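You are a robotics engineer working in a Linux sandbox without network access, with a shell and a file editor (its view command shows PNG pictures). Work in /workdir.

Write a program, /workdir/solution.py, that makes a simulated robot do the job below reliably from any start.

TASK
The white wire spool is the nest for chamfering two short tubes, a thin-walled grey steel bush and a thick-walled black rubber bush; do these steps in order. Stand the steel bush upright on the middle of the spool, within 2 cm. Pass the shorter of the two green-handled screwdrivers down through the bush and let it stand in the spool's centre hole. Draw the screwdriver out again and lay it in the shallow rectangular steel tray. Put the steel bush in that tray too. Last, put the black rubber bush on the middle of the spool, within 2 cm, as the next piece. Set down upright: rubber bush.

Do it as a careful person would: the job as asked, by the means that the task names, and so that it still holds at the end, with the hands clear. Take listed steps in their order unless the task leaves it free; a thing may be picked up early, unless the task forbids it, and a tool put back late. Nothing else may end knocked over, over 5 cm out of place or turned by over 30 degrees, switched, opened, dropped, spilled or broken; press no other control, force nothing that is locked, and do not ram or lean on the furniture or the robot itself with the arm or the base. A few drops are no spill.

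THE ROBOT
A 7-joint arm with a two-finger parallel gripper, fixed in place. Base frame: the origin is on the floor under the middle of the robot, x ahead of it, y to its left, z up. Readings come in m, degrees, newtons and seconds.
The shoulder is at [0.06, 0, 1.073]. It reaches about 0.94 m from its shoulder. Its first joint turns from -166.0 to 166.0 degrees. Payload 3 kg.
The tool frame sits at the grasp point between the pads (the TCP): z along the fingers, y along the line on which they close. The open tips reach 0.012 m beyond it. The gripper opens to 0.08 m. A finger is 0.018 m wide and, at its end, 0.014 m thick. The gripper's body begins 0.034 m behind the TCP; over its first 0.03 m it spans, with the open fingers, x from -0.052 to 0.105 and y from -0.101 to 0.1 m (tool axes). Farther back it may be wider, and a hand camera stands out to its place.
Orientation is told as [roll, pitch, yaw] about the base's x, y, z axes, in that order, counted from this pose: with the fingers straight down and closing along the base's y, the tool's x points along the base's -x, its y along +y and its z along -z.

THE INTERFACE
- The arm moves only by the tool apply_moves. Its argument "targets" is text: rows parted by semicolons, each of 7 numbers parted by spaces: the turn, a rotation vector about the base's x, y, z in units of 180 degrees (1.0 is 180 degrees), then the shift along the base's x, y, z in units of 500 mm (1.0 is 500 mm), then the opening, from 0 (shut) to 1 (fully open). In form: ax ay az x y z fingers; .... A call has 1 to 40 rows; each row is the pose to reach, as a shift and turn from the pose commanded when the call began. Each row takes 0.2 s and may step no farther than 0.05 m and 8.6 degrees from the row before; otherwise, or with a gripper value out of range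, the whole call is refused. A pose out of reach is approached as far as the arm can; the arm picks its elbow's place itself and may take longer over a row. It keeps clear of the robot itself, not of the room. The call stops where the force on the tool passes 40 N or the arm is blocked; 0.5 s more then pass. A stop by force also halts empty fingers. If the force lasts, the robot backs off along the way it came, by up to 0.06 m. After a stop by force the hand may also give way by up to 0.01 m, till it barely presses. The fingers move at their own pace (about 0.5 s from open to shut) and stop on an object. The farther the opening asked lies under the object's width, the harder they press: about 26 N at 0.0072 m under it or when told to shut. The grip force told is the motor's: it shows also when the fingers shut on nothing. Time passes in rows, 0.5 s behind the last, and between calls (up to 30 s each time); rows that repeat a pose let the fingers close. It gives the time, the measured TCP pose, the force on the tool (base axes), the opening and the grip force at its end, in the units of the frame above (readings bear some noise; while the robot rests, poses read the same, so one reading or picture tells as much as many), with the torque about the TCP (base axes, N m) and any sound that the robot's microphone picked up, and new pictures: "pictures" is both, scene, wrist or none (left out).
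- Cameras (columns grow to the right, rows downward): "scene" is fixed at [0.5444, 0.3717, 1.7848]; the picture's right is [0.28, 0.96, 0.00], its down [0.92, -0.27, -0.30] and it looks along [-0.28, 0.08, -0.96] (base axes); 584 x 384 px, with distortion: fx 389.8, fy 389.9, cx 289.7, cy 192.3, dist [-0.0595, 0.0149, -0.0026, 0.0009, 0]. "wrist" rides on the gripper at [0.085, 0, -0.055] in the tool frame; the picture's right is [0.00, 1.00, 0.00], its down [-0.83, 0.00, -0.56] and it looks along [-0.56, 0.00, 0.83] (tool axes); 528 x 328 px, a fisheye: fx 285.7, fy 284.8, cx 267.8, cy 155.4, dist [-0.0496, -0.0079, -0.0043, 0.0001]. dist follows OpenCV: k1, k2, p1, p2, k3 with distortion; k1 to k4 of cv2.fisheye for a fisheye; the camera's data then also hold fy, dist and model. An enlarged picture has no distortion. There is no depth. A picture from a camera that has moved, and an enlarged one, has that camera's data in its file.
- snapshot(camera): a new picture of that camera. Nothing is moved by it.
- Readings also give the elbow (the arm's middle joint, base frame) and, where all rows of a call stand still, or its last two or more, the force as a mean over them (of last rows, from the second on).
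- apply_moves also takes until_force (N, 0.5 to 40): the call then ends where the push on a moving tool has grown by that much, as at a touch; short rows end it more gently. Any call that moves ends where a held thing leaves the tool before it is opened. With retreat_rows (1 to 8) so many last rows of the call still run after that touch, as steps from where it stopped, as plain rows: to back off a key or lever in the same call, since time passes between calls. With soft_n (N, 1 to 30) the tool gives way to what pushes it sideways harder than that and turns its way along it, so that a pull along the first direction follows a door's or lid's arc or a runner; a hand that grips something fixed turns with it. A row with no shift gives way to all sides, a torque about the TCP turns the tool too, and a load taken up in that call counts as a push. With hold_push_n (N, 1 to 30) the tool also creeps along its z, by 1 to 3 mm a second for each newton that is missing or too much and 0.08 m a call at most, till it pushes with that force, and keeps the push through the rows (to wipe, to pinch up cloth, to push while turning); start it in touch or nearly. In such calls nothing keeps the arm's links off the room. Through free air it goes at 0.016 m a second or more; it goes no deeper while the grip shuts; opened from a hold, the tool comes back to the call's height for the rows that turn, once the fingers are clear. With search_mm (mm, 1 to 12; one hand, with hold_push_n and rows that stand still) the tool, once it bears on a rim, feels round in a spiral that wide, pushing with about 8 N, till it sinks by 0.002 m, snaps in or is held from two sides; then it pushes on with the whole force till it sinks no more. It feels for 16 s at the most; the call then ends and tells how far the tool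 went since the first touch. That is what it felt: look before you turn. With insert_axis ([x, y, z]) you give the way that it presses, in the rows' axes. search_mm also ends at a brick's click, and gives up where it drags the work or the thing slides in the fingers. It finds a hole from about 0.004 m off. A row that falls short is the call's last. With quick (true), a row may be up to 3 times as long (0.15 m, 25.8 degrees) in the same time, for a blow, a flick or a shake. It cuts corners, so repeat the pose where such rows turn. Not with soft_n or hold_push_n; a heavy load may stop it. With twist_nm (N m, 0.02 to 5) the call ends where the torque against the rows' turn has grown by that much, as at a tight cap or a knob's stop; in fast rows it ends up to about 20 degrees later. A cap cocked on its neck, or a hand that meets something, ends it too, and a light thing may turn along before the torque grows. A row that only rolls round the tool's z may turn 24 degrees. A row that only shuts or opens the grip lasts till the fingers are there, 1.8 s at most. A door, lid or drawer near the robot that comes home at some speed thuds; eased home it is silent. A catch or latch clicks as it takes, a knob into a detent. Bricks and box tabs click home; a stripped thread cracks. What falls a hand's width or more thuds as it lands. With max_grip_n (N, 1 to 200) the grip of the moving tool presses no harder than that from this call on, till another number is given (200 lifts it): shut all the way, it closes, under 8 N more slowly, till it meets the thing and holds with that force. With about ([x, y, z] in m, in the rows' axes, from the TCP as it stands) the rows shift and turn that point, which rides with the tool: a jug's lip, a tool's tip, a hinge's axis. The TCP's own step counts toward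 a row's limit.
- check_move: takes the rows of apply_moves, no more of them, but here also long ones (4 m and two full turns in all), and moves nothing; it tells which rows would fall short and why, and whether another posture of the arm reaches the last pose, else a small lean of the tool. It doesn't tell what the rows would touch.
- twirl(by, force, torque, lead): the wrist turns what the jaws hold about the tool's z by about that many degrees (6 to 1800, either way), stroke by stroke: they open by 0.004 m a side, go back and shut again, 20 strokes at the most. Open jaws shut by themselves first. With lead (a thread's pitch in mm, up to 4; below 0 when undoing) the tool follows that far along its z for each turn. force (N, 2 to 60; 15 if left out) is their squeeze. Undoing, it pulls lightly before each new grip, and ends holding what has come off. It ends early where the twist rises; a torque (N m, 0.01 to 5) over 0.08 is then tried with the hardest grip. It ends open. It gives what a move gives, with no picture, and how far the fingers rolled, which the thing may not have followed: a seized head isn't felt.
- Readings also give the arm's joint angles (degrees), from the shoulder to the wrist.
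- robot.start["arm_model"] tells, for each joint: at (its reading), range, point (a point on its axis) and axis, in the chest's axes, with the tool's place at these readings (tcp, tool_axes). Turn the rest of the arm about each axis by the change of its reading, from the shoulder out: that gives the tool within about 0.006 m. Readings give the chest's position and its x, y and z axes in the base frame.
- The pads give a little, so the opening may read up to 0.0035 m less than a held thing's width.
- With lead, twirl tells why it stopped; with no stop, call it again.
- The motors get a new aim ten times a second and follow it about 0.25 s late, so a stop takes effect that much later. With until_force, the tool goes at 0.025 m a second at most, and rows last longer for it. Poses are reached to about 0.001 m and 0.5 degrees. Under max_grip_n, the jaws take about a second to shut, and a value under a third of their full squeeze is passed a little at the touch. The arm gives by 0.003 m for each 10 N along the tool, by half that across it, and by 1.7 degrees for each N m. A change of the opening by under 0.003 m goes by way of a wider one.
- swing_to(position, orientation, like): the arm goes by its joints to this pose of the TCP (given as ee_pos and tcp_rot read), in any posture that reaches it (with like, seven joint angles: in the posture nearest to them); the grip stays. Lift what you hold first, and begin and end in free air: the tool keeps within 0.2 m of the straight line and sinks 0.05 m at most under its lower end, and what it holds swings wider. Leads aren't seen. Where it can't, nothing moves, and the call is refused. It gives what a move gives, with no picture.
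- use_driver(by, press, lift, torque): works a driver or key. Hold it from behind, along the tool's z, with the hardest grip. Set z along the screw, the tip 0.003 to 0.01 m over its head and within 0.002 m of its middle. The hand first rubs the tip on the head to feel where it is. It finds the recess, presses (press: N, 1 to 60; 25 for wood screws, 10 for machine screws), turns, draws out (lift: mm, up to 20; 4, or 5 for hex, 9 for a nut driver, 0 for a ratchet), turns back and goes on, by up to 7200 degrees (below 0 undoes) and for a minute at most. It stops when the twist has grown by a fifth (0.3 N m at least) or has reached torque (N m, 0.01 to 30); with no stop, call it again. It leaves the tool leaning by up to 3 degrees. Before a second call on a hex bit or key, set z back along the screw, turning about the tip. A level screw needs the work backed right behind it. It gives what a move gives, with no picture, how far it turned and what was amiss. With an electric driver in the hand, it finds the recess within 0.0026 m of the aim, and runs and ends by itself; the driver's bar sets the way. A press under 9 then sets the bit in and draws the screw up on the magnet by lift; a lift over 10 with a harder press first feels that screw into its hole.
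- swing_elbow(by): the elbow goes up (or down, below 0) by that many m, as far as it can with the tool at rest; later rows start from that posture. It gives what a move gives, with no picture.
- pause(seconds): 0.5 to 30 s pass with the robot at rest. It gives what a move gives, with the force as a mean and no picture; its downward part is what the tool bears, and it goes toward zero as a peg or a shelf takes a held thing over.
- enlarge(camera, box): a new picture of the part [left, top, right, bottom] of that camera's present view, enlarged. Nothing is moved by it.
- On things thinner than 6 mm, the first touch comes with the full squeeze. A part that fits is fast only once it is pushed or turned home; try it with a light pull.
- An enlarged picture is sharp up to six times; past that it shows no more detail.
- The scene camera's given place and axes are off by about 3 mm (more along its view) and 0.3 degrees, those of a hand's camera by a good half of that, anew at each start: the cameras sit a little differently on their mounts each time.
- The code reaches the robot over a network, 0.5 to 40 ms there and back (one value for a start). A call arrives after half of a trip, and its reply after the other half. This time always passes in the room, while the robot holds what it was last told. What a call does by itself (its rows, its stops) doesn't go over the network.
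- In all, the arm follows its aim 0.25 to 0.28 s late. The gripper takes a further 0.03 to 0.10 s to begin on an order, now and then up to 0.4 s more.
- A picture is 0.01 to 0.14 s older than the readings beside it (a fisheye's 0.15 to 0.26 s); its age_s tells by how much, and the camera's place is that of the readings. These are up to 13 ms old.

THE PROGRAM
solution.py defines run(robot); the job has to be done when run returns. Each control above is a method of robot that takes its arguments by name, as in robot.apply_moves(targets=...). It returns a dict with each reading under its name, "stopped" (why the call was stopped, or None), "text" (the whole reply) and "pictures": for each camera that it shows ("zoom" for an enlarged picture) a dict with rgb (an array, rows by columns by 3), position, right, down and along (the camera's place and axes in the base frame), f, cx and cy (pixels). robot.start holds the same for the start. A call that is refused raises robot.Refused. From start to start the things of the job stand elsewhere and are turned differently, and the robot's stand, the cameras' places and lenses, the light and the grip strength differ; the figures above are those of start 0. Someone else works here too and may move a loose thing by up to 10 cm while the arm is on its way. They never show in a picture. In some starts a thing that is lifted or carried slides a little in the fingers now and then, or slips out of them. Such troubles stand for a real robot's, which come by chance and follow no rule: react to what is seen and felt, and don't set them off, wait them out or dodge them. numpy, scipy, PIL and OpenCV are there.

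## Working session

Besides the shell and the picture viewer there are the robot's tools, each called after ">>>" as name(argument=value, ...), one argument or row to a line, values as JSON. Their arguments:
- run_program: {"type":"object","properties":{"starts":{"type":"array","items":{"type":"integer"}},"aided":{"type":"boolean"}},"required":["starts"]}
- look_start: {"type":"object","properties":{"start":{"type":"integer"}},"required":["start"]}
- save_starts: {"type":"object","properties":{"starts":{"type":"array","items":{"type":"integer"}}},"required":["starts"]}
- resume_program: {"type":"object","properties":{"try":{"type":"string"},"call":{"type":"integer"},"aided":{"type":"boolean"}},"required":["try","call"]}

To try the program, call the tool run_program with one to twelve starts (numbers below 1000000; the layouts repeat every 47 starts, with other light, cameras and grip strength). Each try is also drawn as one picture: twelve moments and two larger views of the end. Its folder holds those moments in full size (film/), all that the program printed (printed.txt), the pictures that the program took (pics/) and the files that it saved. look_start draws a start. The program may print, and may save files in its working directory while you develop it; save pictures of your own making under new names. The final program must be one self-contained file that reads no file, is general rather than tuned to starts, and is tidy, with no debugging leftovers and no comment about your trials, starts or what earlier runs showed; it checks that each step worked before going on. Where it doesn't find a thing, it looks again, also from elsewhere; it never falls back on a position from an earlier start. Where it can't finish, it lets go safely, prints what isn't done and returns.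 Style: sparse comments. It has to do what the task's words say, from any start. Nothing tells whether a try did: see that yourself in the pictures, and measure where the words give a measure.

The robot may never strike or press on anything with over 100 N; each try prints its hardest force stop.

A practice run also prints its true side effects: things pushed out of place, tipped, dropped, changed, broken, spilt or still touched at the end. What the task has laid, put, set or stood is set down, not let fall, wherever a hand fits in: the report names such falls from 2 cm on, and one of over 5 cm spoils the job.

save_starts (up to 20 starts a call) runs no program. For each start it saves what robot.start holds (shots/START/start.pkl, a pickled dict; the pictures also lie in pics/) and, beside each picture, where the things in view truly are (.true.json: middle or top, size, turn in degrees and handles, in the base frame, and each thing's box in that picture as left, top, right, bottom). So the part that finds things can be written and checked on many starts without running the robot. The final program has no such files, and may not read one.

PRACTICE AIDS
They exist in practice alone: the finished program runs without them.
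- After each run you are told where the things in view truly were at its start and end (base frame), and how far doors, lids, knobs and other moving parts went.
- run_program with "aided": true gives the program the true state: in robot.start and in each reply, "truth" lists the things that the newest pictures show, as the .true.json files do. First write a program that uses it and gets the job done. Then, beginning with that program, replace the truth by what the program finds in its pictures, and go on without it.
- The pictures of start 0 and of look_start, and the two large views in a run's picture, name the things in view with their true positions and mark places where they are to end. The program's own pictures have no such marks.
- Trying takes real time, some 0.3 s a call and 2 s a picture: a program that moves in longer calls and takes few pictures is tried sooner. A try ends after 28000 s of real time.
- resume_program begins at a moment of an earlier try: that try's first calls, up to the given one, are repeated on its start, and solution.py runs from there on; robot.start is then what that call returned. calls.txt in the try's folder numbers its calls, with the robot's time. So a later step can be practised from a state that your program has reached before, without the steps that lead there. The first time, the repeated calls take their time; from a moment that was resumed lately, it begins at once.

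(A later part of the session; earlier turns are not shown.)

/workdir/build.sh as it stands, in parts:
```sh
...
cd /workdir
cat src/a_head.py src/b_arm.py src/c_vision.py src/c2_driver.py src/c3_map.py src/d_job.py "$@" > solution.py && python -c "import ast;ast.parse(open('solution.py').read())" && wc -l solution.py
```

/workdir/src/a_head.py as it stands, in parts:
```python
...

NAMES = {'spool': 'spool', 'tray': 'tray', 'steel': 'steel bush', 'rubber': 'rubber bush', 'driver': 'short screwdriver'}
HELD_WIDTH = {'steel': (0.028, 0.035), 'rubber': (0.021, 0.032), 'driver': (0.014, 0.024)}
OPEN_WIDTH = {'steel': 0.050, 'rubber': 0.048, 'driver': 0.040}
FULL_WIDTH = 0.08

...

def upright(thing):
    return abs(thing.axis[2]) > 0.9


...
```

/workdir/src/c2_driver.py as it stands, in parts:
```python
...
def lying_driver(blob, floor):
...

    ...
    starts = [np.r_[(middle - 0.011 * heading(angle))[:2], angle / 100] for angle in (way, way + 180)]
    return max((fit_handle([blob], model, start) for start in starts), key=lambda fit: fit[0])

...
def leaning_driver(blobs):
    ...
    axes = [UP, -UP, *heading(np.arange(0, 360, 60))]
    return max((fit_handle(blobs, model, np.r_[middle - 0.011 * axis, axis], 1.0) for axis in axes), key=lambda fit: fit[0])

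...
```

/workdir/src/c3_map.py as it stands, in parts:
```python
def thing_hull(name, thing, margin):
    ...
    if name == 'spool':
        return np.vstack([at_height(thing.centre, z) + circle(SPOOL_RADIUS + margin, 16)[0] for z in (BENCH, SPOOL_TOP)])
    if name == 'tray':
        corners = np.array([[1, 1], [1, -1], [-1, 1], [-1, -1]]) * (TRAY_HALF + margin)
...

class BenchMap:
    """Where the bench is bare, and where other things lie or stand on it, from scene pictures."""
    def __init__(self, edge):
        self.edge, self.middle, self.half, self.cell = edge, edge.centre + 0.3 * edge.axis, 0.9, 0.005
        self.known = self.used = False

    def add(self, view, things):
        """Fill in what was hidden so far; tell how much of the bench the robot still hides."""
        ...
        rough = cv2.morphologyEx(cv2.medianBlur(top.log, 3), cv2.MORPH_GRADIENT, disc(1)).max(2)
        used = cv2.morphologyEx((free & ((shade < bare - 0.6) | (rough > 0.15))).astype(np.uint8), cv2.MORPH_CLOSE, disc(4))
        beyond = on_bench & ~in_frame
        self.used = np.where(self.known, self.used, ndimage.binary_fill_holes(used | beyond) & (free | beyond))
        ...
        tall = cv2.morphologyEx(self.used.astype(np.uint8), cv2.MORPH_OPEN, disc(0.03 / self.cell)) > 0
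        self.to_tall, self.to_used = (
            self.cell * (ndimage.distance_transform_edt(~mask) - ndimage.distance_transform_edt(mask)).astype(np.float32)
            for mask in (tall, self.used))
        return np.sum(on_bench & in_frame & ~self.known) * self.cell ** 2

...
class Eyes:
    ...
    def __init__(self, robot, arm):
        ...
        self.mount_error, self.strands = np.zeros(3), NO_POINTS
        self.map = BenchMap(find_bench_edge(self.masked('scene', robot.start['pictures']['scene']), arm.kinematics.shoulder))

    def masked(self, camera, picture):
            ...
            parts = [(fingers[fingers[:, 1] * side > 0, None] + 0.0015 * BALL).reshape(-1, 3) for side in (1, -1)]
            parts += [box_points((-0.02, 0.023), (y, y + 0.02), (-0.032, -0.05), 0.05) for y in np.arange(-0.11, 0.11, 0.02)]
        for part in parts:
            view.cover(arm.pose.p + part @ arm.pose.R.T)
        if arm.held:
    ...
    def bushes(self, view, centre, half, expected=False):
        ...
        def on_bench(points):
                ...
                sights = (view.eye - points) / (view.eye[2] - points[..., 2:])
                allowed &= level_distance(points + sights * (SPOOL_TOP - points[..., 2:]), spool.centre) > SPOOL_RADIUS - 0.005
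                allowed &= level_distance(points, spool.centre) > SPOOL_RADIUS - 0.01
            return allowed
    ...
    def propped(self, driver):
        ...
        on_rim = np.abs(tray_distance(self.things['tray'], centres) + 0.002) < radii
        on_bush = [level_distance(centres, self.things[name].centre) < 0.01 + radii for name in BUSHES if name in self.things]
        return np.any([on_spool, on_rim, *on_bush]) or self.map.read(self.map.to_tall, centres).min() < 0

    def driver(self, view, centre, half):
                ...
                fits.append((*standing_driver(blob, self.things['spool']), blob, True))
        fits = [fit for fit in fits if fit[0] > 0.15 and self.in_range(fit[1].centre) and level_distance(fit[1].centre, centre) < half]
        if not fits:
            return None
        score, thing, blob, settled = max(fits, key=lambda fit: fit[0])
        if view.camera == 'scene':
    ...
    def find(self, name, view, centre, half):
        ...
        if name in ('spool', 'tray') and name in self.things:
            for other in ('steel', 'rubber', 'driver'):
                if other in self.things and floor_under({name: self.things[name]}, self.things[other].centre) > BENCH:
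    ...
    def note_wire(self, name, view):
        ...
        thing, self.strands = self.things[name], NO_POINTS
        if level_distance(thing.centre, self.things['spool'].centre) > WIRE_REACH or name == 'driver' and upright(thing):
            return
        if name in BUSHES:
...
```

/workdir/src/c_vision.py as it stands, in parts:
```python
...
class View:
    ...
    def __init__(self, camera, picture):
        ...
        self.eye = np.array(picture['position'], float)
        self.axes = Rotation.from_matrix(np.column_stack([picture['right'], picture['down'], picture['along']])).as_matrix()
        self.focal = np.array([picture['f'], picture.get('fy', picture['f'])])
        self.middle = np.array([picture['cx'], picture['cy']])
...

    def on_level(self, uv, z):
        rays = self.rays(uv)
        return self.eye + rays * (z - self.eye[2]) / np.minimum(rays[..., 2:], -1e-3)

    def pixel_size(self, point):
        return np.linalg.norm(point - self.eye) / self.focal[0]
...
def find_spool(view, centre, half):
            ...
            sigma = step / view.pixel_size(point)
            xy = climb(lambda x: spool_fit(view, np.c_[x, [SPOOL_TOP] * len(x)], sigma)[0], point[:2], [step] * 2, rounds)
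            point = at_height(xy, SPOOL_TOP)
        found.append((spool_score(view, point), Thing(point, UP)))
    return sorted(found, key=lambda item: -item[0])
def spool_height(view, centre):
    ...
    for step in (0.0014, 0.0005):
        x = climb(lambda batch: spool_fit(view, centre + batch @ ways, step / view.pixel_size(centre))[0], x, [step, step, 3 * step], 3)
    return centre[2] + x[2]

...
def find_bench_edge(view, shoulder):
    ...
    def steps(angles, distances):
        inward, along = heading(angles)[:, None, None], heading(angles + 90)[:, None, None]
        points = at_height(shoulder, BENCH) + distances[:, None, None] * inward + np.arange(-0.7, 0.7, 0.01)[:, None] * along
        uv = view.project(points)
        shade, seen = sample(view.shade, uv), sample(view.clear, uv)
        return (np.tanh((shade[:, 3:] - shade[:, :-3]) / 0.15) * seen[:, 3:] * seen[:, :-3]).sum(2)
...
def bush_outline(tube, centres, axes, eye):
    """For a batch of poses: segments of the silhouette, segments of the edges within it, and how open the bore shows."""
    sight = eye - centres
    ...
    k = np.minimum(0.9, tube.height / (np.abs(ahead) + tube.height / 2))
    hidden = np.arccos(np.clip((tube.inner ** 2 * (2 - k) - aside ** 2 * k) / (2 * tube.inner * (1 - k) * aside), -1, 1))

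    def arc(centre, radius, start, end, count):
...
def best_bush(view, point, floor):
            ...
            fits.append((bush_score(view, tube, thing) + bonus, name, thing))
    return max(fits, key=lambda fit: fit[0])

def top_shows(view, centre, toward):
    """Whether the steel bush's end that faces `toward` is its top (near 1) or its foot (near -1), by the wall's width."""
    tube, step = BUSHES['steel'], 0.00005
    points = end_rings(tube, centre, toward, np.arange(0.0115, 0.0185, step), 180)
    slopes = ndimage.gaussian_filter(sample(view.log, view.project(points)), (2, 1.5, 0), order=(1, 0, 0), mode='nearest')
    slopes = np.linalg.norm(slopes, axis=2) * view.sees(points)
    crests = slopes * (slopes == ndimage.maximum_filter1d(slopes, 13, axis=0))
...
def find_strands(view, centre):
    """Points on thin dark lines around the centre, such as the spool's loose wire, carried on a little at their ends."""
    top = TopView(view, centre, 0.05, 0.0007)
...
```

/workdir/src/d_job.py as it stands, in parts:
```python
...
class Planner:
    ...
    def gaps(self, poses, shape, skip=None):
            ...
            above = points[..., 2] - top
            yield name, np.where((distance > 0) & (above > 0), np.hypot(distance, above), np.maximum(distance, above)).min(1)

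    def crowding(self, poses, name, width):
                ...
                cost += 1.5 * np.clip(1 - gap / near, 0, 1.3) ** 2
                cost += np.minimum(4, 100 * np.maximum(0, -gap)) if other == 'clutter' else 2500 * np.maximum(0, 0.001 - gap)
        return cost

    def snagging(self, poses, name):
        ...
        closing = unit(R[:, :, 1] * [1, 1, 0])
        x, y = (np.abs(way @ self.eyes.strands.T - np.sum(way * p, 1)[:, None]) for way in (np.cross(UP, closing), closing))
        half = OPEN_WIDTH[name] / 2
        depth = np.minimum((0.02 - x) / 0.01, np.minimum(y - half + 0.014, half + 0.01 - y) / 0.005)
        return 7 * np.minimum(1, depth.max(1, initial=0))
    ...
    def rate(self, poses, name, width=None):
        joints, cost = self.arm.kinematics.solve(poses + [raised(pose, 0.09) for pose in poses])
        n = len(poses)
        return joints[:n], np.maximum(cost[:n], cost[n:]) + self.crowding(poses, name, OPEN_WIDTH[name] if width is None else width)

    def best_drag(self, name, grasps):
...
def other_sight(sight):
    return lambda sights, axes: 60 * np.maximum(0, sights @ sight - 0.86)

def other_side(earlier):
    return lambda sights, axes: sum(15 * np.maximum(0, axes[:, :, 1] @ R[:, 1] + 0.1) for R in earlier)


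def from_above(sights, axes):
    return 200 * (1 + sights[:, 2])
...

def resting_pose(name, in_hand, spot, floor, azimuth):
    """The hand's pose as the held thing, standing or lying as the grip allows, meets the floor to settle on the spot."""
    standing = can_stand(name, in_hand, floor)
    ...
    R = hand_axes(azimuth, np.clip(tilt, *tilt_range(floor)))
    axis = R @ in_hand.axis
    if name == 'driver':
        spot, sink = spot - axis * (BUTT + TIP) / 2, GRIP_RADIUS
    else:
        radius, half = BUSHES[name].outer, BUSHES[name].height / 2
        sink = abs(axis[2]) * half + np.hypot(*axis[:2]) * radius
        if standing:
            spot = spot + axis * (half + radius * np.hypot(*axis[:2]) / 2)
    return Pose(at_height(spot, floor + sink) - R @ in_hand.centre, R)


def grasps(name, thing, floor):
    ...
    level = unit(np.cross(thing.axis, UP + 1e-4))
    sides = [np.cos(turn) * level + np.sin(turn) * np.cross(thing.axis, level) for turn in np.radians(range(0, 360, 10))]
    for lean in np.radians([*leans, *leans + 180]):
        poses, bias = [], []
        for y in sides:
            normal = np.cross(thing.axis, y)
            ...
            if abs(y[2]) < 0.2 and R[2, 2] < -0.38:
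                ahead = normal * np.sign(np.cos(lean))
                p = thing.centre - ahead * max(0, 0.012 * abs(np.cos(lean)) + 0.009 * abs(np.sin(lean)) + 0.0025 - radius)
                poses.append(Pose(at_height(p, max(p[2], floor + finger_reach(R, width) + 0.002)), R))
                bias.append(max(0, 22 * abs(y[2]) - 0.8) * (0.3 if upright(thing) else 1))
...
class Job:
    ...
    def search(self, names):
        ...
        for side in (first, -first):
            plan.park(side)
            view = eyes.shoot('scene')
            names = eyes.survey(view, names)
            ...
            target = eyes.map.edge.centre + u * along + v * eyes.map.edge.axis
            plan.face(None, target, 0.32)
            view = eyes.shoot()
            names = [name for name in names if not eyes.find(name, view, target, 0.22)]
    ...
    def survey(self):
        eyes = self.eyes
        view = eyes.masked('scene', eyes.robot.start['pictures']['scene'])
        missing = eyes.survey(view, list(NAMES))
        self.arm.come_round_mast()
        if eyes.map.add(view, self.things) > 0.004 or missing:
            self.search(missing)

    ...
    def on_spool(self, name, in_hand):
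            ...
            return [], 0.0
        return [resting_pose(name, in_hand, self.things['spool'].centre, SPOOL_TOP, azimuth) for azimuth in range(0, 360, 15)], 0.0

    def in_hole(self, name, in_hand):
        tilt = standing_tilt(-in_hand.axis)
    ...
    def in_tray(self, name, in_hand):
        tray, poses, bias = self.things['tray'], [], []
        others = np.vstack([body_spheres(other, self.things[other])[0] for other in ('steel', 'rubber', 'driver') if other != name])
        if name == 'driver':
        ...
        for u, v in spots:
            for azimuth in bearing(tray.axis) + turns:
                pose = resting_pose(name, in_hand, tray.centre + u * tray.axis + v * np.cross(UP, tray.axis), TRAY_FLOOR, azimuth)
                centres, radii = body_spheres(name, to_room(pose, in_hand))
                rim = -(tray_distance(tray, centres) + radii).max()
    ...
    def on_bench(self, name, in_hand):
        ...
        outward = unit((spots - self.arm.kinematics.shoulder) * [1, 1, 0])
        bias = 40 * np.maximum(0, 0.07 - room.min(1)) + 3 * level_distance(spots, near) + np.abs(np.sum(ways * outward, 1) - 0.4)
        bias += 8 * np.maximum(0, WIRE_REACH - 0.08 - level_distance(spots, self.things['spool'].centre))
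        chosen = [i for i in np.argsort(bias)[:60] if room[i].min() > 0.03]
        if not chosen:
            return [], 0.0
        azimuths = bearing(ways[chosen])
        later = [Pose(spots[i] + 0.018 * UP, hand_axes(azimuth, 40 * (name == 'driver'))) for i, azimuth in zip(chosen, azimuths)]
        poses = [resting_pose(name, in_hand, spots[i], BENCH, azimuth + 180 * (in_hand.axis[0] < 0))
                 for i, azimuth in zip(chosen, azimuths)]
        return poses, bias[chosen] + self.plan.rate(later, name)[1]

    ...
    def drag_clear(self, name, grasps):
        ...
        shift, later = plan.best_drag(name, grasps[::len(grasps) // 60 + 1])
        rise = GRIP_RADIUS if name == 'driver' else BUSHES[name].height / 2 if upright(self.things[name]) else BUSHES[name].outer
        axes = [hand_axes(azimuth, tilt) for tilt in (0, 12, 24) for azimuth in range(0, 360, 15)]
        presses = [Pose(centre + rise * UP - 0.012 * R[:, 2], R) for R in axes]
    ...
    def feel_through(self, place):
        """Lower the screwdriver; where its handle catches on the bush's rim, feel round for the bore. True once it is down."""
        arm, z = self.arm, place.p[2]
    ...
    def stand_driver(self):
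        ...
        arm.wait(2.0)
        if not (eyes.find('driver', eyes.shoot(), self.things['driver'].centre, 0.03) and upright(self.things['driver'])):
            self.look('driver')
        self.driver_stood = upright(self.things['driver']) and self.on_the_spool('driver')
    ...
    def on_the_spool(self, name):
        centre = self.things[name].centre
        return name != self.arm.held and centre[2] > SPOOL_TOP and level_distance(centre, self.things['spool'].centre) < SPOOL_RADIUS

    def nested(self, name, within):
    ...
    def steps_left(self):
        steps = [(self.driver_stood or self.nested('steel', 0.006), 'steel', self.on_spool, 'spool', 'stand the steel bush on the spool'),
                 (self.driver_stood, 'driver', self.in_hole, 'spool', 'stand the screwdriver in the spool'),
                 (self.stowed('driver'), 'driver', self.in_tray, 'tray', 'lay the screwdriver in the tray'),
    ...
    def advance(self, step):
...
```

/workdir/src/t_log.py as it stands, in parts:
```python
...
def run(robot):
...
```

```bash
cd /workdir && python - <<'E'
def sub(f,a,b,n=1):
    f='src/'+f+'.py'; s=open(f).read(); assert s.count(a)==n,(f,a,s.count(a)); open(f,'w').write(s.replace(a,b))
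A,B,V,D,M,J='a_head','b_arm','c_vision','c2_driver','c3_map','d_job'
sub(A,"""NAMES = {'spool': 'spool', 'tray': 'tray', 'steel': 'steel bush', 'rubber': 'rubber bush', 'driver': 'short screwdriver'}
""","""NAMES = {'spool': 'spool', 'tray': 'tray', 'steel': 'steel bush', 'rubber': 'rubber bush',
         'driver': 'short screwdriver'}
LOOSE = ('driver', 'steel', 'rubber')
""")
sub(A,'''def upright(thing):''','''def best_fit(fits):
    return max(fits, key=lambda fit: fit[0])


def upright(thing):''')
sub(D,"return max((fit_handle(blobs, model, np.r_[middle - 0.011 * axis, axis], 1.0) for axis in axes), key=lambda fit: fit[0])","return best_fit(fit_handle(blobs, model, np.r_[middle - 0.011 * axis, axis], 1.0) for axis in axes)")
sub(D,"return max((fit_handle([blob], model, start) for start in starts), key=lambda fit: fit[0])","return best_fit(fit_handle([blob], model, start) for start in starts)")
sub(V,"return max(fits, key=lambda fit: fit[0])","return best_fit(fits)")
sub(M,"max(fits, key=lambda fit: fit[0])","best_fit(fits)")
sub(M,"""        return np.vstack([at_height(thing.centre, z) + circle(SPOOL_RADIUS + margin, 16)[0] for z in (BENCH, SPOOL_TOP)])
""","""        rim, _ = circle(SPOOL_RADIUS + margin, 16)
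        return np.vstack([at_height(thing.centre, z) + rim for z in (BENCH, SPOOL_TOP)])
""")
sub(M,"""        used = cv2.morphologyEx((free & ((shade < bare - 0.6) | (rough > 0.15))).astype(np.uint8), cv2.MORPH_CLOSE, disc(4))
""","""        odd = free & ((shade < bare - 0.6) | (rough > 0.15))
        used = cv2.morphologyEx(odd.astype(np.uint8), cv2.MORPH_CLOSE, disc(4))
""")
sub(M,"""        self.to_tall, self.to_used = (
            self.cell * (ndimage.distance_transform_edt(~mask) - ndimage.distance_transform_edt(mask)).astype(np.float32)
            for mask in (tall, self.used))
""","""        self.to_tall, self.to_used = self.cell * signed_distance(tall), self.cell * signed_distance(self.used)
""")
sub(M,'''class BenchMap:''','''def signed_distance(mask):
    return (ndimage.distance_transform_edt(~mask) - ndimage.distance_transform_edt(mask)).astype(np.float32)


class BenchMap:''')
sub(M,"""        self.known = self.used = False
""","""        self.known = self.used = False
        self.to_tall = self.to_used = None
""")
sub(M,"""        self.map = BenchMap(find_bench_edge(self.masked('scene', robot.start['pictures']['scene']), arm.kinematics.shoulder))
""","""        self.first_view = self.masked('scene', robot.start['pictures']['scene'])
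        self.map = BenchMap(find_bench_edge(self.first_view, arm.kinematics.shoulder))
""")
sub(J,"""        view = eyes.masked('scene', eyes.robot.start['pictures']['scene'])
        missing = eyes.survey(view, list(NAMES))
        self.arm.come_round_mast()
        if eyes.map.add(view, self.things) > 0.004 or missing:
""","""        missing = eyes.survey(eyes.first_view, list(NAMES))
        hidden = eyes.map.add(eyes.first_view, self.things)
        self.arm.come_round_mast()
        if missing or hidden > 0.004:
""")
sub(M,"""            parts += [box_points((-0.02, 0.023), (y, y + 0.02), (-0.032, -0.05), 0.05) for y in np.arange(-0.11, 0.11, 0.02)]
""","""            parts += [box_points((-0.02, 0.023), (y, y + 0.02), (-0.032, -0.05), 0.05)
                      for y in np.arange(-0.11, 0.11, 0.02)]
""")
sub(M,"""                allowed &= level_distance(points + sights * (SPOOL_TOP - points[..., 2:]), spool.centre) > SPOOL_RADIUS - 0.005
""","""                passing = points + sights * (SPOOL_TOP - points[..., 2:])
                allowed &= level_distance(passing, spool.centre) > SPOOL_RADIUS - 0.005
""")
sub(M,"""        on_bush = [level_distance(centres, self.things[name].centre) < 0.01 + radii for name in BUSHES if name in self.things]
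""","""        on_bush = [level_distance(centres, thing.centre) < 0.01 + radii
                   for name, thing in self.things.items() if name in BUSHES]
""")
sub(M,"""        fits = [fit for fit in fits if fit[0] > 0.15 and self.in_range(fit[1].centre) and level_distance(fit[1].centre, centre) < half]
""","""        fits = [(score, thing, *rest) for score, thing, *rest in fits
                if score > 0.15 and self.in_range(thing.centre) and level_distance(thing.centre, centre) < half]
""")
sub(M,"""        if level_distance(thing.centre, self.things['spool'].centre) > WIRE_REACH or name == 'driver' and upright(thing):
""","""        from_spool = level_distance(thing.centre, self.things['spool'].centre)
        if from_spool > WIRE_REACH or name == 'driver' and upright(thing):
""")
sub(M,"for other in ('steel', 'rubber', 'driver'):","for other in LOOSE:")
sub(V,"""        self.axes = Rotation.from_matrix(np.column_stack([picture['right'], picture['down'], picture['along']])).as_matrix()
""","""        axes = np.column_stack([picture['right'], picture['down'], picture['along']])
        self.axes = Rotation.from_matrix(axes).as_matrix()
""")
sub(V,'''    def on_level(self, uv, z):
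        rays = self.rays(uv)
        return self.eye + rays * (z - self.eye[2]) / np.minimum(rays[..., 2:], -1e-3)

''','')
sub(V,"""            xy = climb(lambda x: spool_fit(view, np.c_[x, [SPOOL_TOP] * len(x)], sigma)[0], point[:2], [step] * 2, rounds)
""","""            xy = climb(lambda x: spool_fit(view, np.c_[x, [SPOOL_TOP] * len(x)], sigma)[0],
                       point[:2], [step, step], rounds)
""")
sub(V,"""        x = climb(lambda batch: spool_fit(view, centre + batch @ ways, step / view.pixel_size(centre))[0], x, [step, step, 3 * step], 3)
""","""        sigma = step / view.pixel_size(centre)
        x = climb(lambda batch: spool_fit(view, centre + batch @ ways, sigma)[0], x, [step, step, 3 * step], 3)
""")
sub(V,"""        points = at_height(shoulder, BENCH) + distances[:, None, None] * inward + np.arange(-0.7, 0.7, 0.01)[:, None] * along
        uv = view.project(points)
""","""        lines = distances[:, None, None] * inward + np.arange(-0.7, 0.7, 0.01)[:, None] * along
        uv = view.project(at_height(shoulder, BENCH) + lines)
""")
sub(V,'For a batch of poses: segments of the silhouette, segments of the edges within it, and how open the bore shows.','For a batch of poses: segments of the silhouette and of the edges within it, and how open the bore shows.')
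sub(V,"""    hidden = np.arccos(np.clip((tube.inner ** 2 * (2 - k) - aside ** 2 * k) / (2 * tube.inner * (1 - k) * aside), -1, 1))
""","""    crossing = (tube.inner ** 2 * (2 - k) - aside ** 2 * k) / (2 * tube.inner * (1 - k) * aside)
    hidden = np.arccos(np.clip(crossing, -1, 1))
""")
sub(V,"Whether the steel bush's end that faces `toward` is its top (near 1) or its foot (near -1), by the wall's width.","Whether the steel bush's end that faces `toward` is its top (near 1) or its foot (near -1).")
sub(V,"""    slopes = ndimage.gaussian_filter(sample(view.log, view.project(points)), (2, 1.5, 0), order=(1, 0, 0), mode='nearest')
""","""    rings = sample(view.log, view.project(points))
    slopes = ndimage.gaussian_filter(rings, (2, 1.5, 0), order=(1, 0, 0), mode='nearest')
""")
sub(V,"Points on thin dark lines around the centre, such as the spool's loose wire, carried on a little at their ends.","Points on thin dark lines around the centre, such as the spool's loose wire, and a little past their ends.")
sub(J,"""            yield name, np.where((distance > 0) & (above > 0), np.hypot(distance, above), np.maximum(distance, above)).min(1)
""","""            gap = np.where((distance > 0) & (above > 0), np.hypot(distance, above), np.maximum(distance, above))
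            yield name, gap.min(1)
""")
sub(J,"""                cost += np.minimum(4, 100 * np.maximum(0, -gap)) if other == 'clutter' else 2500 * np.maximum(0, 0.001 - gap)
""","""                cost += np.clip(-100 * gap, 0, 4) if other == 'clutter' else 2500 * np.maximum(0, 0.001 - gap)
""")
sub(J,"""        x, y = (np.abs(way @ self.eyes.strands.T - np.sum(way * p, 1)[:, None]) for way in (np.cross(UP, closing), closing))
""","""        x, y = (np.abs(way @ self.eyes.strands.T - np.sum(way * p, 1)[:, None])
                for way in (np.cross(UP, closing), closing))
""")
sub(J,"""        n = len(poses)
        return joints[:n], np.maximum(cost[:n], cost[n:]) + self.crowding(poses, name, OPEN_WIDTH[name] if width is None else width)
""","""        n, width = len(poses), OPEN_WIDTH[name] if width is None else width
        return joints[:n], np.maximum(cost[:n], cost[n:]) + self.crowding(poses, name, width)
""")
sub(J,"The hand's pose as the held thing, standing or lying as the grip allows, meets the floor to settle on the spot.","The hand's pose as the held thing, standing or lying as the grip allows, meets the floor at the spot.")
sub(J,"""    sides = [np.cos(turn) * level + np.sin(turn) * np.cross(thing.axis, level) for turn in np.radians(range(0, 360, 10))]
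    for lean in np.radians([*leans, *leans + 180]):
        poses, bias = [], []
""","""    sides = heading(np.arange(0, 360, 10))[:, :2] @ [level, np.cross(thing.axis, level)]
    for lean in np.radians([*leans, *leans + 180]):
        poses, bias = [], []
        overhang = max(0, 0.012 * abs(np.cos(lean)) + 0.009 * abs(np.sin(lean)) + 0.0025 - radius)
""")
sub(J,"""                ahead = normal * np.sign(np.cos(lean))
                p = thing.centre - ahead * max(0, 0.012 * abs(np.cos(lean)) + 0.009 * abs(np.sin(lean)) + 0.0025 - radius)
""","""                p = thing.centre - overhang * normal * np.sign(np.cos(lean))
""")
sub(J,"""        return [resting_pose(name, in_hand, self.things['spool'].centre, SPOOL_TOP, azimuth) for azimuth in range(0, 360, 15)], 0.0
""","""        middle = self.things['spool'].centre
        return [resting_pose(name, in_hand, middle, SPOOL_TOP, azimuth) for azimuth in range(0, 360, 15)], 0.0
""")
sub(J,"for other in ('steel', 'rubber', 'driver') if other != name])","for other in LOOSE if other != name])")
sub(J,"""            for azimuth in bearing(tray.axis) + turns:
                pose = resting_pose(name, in_hand, tray.centre + u * tray.axis + v * np.cross(UP, tray.axis), TRAY_FLOOR, azimuth)
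""","""            spot = tray.centre + u * tray.axis + v * np.cross(UP, tray.axis)
            for azimuth in bearing(tray.axis) + turns:
                pose = resting_pose(name, in_hand, spot, TRAY_FLOOR, azimuth)
""")
sub(J,"""        bias = 40 * np.maximum(0, 0.07 - room.min(1)) + 3 * level_distance(spots, near) + np.abs(np.sum(ways * outward, 1) - 0.4)
""","""        bias = 40 * np.maximum(0, 0.07 - room.min(1)) + 3 * level_distance(spots, near)
        bias += np.abs(np.sum(ways * outward, 1) - 0.4)
""")
sub(J,"""        azimuths = bearing(ways[chosen])
        later = [Pose(spots[i] + 0.018 * UP, hand_axes(azimuth, 40 * (name == 'driver'))) for i, azimuth in zip(chosen, azimuths)]
        poses = [resting_pose(name, in_hand, spots[i], BENCH, azimuth + 180 * (in_hand.axis[0] < 0))
                 for i, azimuth in zip(chosen, azimuths)]
""","""        places = list(zip(spots[chosen], bearing(ways[chosen])))
        tilt, turn = 40 if name == 'driver' else 0, 180 if in_hand.axis[0] < 0 else 0
        later = [Pose(spot + 0.018 * UP, hand_axes(azimuth, tilt)) for spot, azimuth in places]
        poses = [resting_pose(name, in_hand, spot, BENCH, azimuth + turn) for spot, azimuth in places]
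""")
sub(J,"""        rise = GRIP_RADIUS if name == 'driver' else BUSHES[name].height / 2 if upright(self.things[name]) else BUSHES[name].outer
""","""        rise = half_height(name, axis)
""")
sub(J,"""    axis = R @ in_hand.axis
    if name == 'driver':
        spot, sink = spot - axis * (BUTT + TIP) / 2, GRIP_RADIUS
    else:
        radius, half = BUSHES[name].outer, BUSHES[name].height / 2
        sink = abs(axis[2]) * half + np.hypot(*axis[:2]) * radius
        if standing:
            spot = spot + axis * (half + radius * np.hypot(*axis[:2]) / 2)
    return Pose(at_height(spot, floor + sink) - R @ in_hand.centre, R)
""","""    axis = R @ in_hand.axis
    if name == 'driver':
        spot = spot - axis * (BUTT + TIP) / 2
    elif standing:
        spot = spot + axis * (BUSHES[name].height + BUSHES[name].outer * np.hypot(*axis[:2])) / 2
    return Pose(at_height(spot, floor + half_height(name, axis)) - R @ in_hand.centre, R)
""")
sub(J,'''def resting_pose(''','''def half_height(name, axis):
    if name == 'driver':
        return GRIP_RADIUS
    return abs(axis[2]) * BUSHES[name].height / 2 + np.hypot(*axis[:2]) * BUSHES[name].outer


def resting_pose(''')
sub(J,"Lower the screwdriver; where its handle catches on the bush's rim, feel round for the bore. True once it is down.","Lower the screwdriver, feeling round for the bore where its handle catches; True once it is down.")
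sub(J,"""        if not (eyes.find('driver', eyes.shoot(), self.things['driver'].centre, 0.03) and upright(self.things['driver'])):
""","""        seen = eyes.find('driver', eyes.shoot(), self.things['driver'].centre, 0.03)
        if not (seen and upright(self.things['driver'])):
""")
sub(J,"""        centre = self.things[name].centre
        return name != self.arm.held and centre[2] > SPOOL_TOP and level_distance(centre, self.things['spool'].centre) < SPOOL_RADIUS
""","""        centre = self.things[name].centre
        return name != self.arm.held and centre[2] > floor_under(self.things, centre) == SPOOL_TOP
""")
sub(J,"""        steps = [(self.driver_stood or self.nested('steel', 0.006), 'steel', self.on_spool, 'spool', 'stand the steel bush on the spool'),
""","""        steel_nested = self.driver_stood or self.nested('steel', 0.006)
        steps = [(steel_nested, 'steel', self.on_spool, 'spool', 'stand the steel bush on the spool'),
""")
sub(J,"for name in ('driver', 'steel', 'rubber')\n","for name in LOOSE\n")
sub(J,"def from_above(sights, axes):","def from_above(sights, _axes):")
sub(J,"lambda sights, axes: 60 *","lambda sights, _axes: 60 *")
sub(J,"lambda sights, axes: sum(","lambda _sights, axes: sum(")
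sub(J,"def in_hole(self, name, in_hand):","def in_hole(self, _name, in_hand):")
E
./build.sh && awk 'length>120{print FILENAME":"FNR": "$0}' src/[a-d]*.py; sed -n '/def work/,$p' src/d_job.py
```

```text
1821 solution.py
    def work(self):
        self.survey()
        trouble, gauged, reviewed = None, False, False
        for _ in range(90):
            try:
                if trouble:
                    last, trouble = trouble, None
                    self.recover(last)
                if not gauged:
                    gauged = True
                    self.gauge()
                steps = self.steps_left()
                if steps:
                    reviewed = False
                    self.advance(steps[0])
                elif reviewed:
                    return
                else:
                    for name in ('tray', 'driver', 'steel'):
                        self.look(name)
                    reviewed = True
            except (Setback, self.arm.robot.Refused) as error:
                if self.failures > 9:
                    raise Lost(error) from error
                trouble = error

    def leave(self):
        """Set down whatever is still held, and lift the hand clear."""
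        arm = self.arm
        troubles = Setback, Lost, arm.robot.Refused
        if arm.held:
            with suppress(*troubles):
                self.put(self.on_bench, None)
        if arm.held:
            with suppress(*troubles):
                arm.lower(BENCH, BENCH + 0.04)
        with suppress(*troubles):
            arm.open(max(arm.width, 0.05))
            arm.follow(between(arm.aim, raised(arm.aim, 0.10), 0.02))


def run(robot):
    job = Job(robot)
    try:
        job.work()
    except (Lost, Setback, robot.Refused) as error:
        print(f'Giving up: {error}.')
    finally:
        job.leave()
    if len(job.things) < len(NAMES):
        print('Not done: the job could not be begun.')
    else:
        for step in job.steps_left():
            print(f'Not done: {step.words}.')
```

```bash
cd /workdir && python - <<'E'
def sub(f,a,b,n=1):
    f='src/'+f+'.py'; s=open(f).read(); assert s.count(a)==n,(f,a,s.count(a)); open(f,'w').write(s.replace(a,b))
J='d_job'
sub(J,"""        return name != self.arm.held and centre[2] > floor_under(self.things, centre) == SPOOL_TOP
""","""        return name != self.arm.held and centre[2] > SPOOL_TOP and floor_under(self.things, centre) == SPOOL_TOP
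""")
sub(J,"""            plan.park(side)
""","""            with suppress(Setback):
                plan.park(side)
""")
sub(J,"""            plan.face(None, target, 0.32)
""","""            with suppress(Setback):
                plan.face(None, target, 0.32)
""")
sub(J,"""    except (Lost, Setback, robot.Refused) as error:
        print(f'Giving up: {error}.')
    finally:
        job.leave()
""","""    except Exception as error:
        print(f'Giving up: {error}.')
    job.leave()
""")
sub('t_log',"""    if 'inject' in G""","""    _work=Job.work
    def work(s):
        try: _work(s)
        except Exception: say(traceback.format_exc()); raise
    Job.work=work
    if 'inject' in G""")
E
cat > chk.py <<'E'
# condensed verdicts from aided logs
from lib import *
import os,re
for d in sorted(glob.glob(f'runs/{sys.argv[1]}_*'),key=lambda d:int(d.split('start')[1])):
    if not os.path.exists(d+'/log.pkl'): print(d,'no log'); continue
    L=pickle.load(open(d+'/log.pkl','rb')); txt=open(d+'/log.txt').read(); last={}; stood=None
    for e in L:
        T={n:true_of(e,n) for n in ('spool','steel','rubber','driver')}
        if e['zoom']: continue
        last.update({n:t for n,t in T.items() if t})
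        if T['driver'] and T['steel'] and T['spool'] and not e['held'] and T['driver']['foot_top_z'][1]>.87 and T['driver']['foot_top_z'][0]<.77 and stood is None:
            stood='steel off %.1f tilt %d, tip z %.3f'%(1e3*level_distance(np.array(T['steel']['centre']),np.array(T['spool']['centre'])),T['steel']['tilt'],T['driver']['foot_top_z'][0])
    r=last.get('rubber'); 
    print(d[5:],stood,'| rubber off %.1f tilt %d steel tilt %d'%(1e3*level_distance(np.array(r['centre']),np.array(last['spool']['centre'])),r['tilt'],last['steel']['tilt']),'| picks',len(re.findall(r'\d pick ',txt)),'drags',txt.count('DRAG'),'search',txt.count(' search '),'miss',len(re.findall(r'find \w+ #\d+ False',txt)),'CHECK',txt.count('CHECK'))
E
./build.sh src/t_log.py; python chk.py 020
```

```text
1902 solution.py
020_start23 steel off 2.0 tilt 0, tip z 0.759 | rubber off 1.0 tilt 0 steel tilt 0 | picks 6 drags 0 search 0 miss 0 CHECK 0
020_start27 steel off 1.0 tilt 0, tip z 0.759 | rubber off 1.4 tilt 0 steel tilt 0 | picks 6 drags 0 search 1 miss 1 CHECK 0
020_start117 steel off 1.4 tilt 0, tip z 0.759 | rubber off 0.0 tilt 0 steel tilt 0 | picks 7 drags 0 search 0 miss 1 CHECK 0
```

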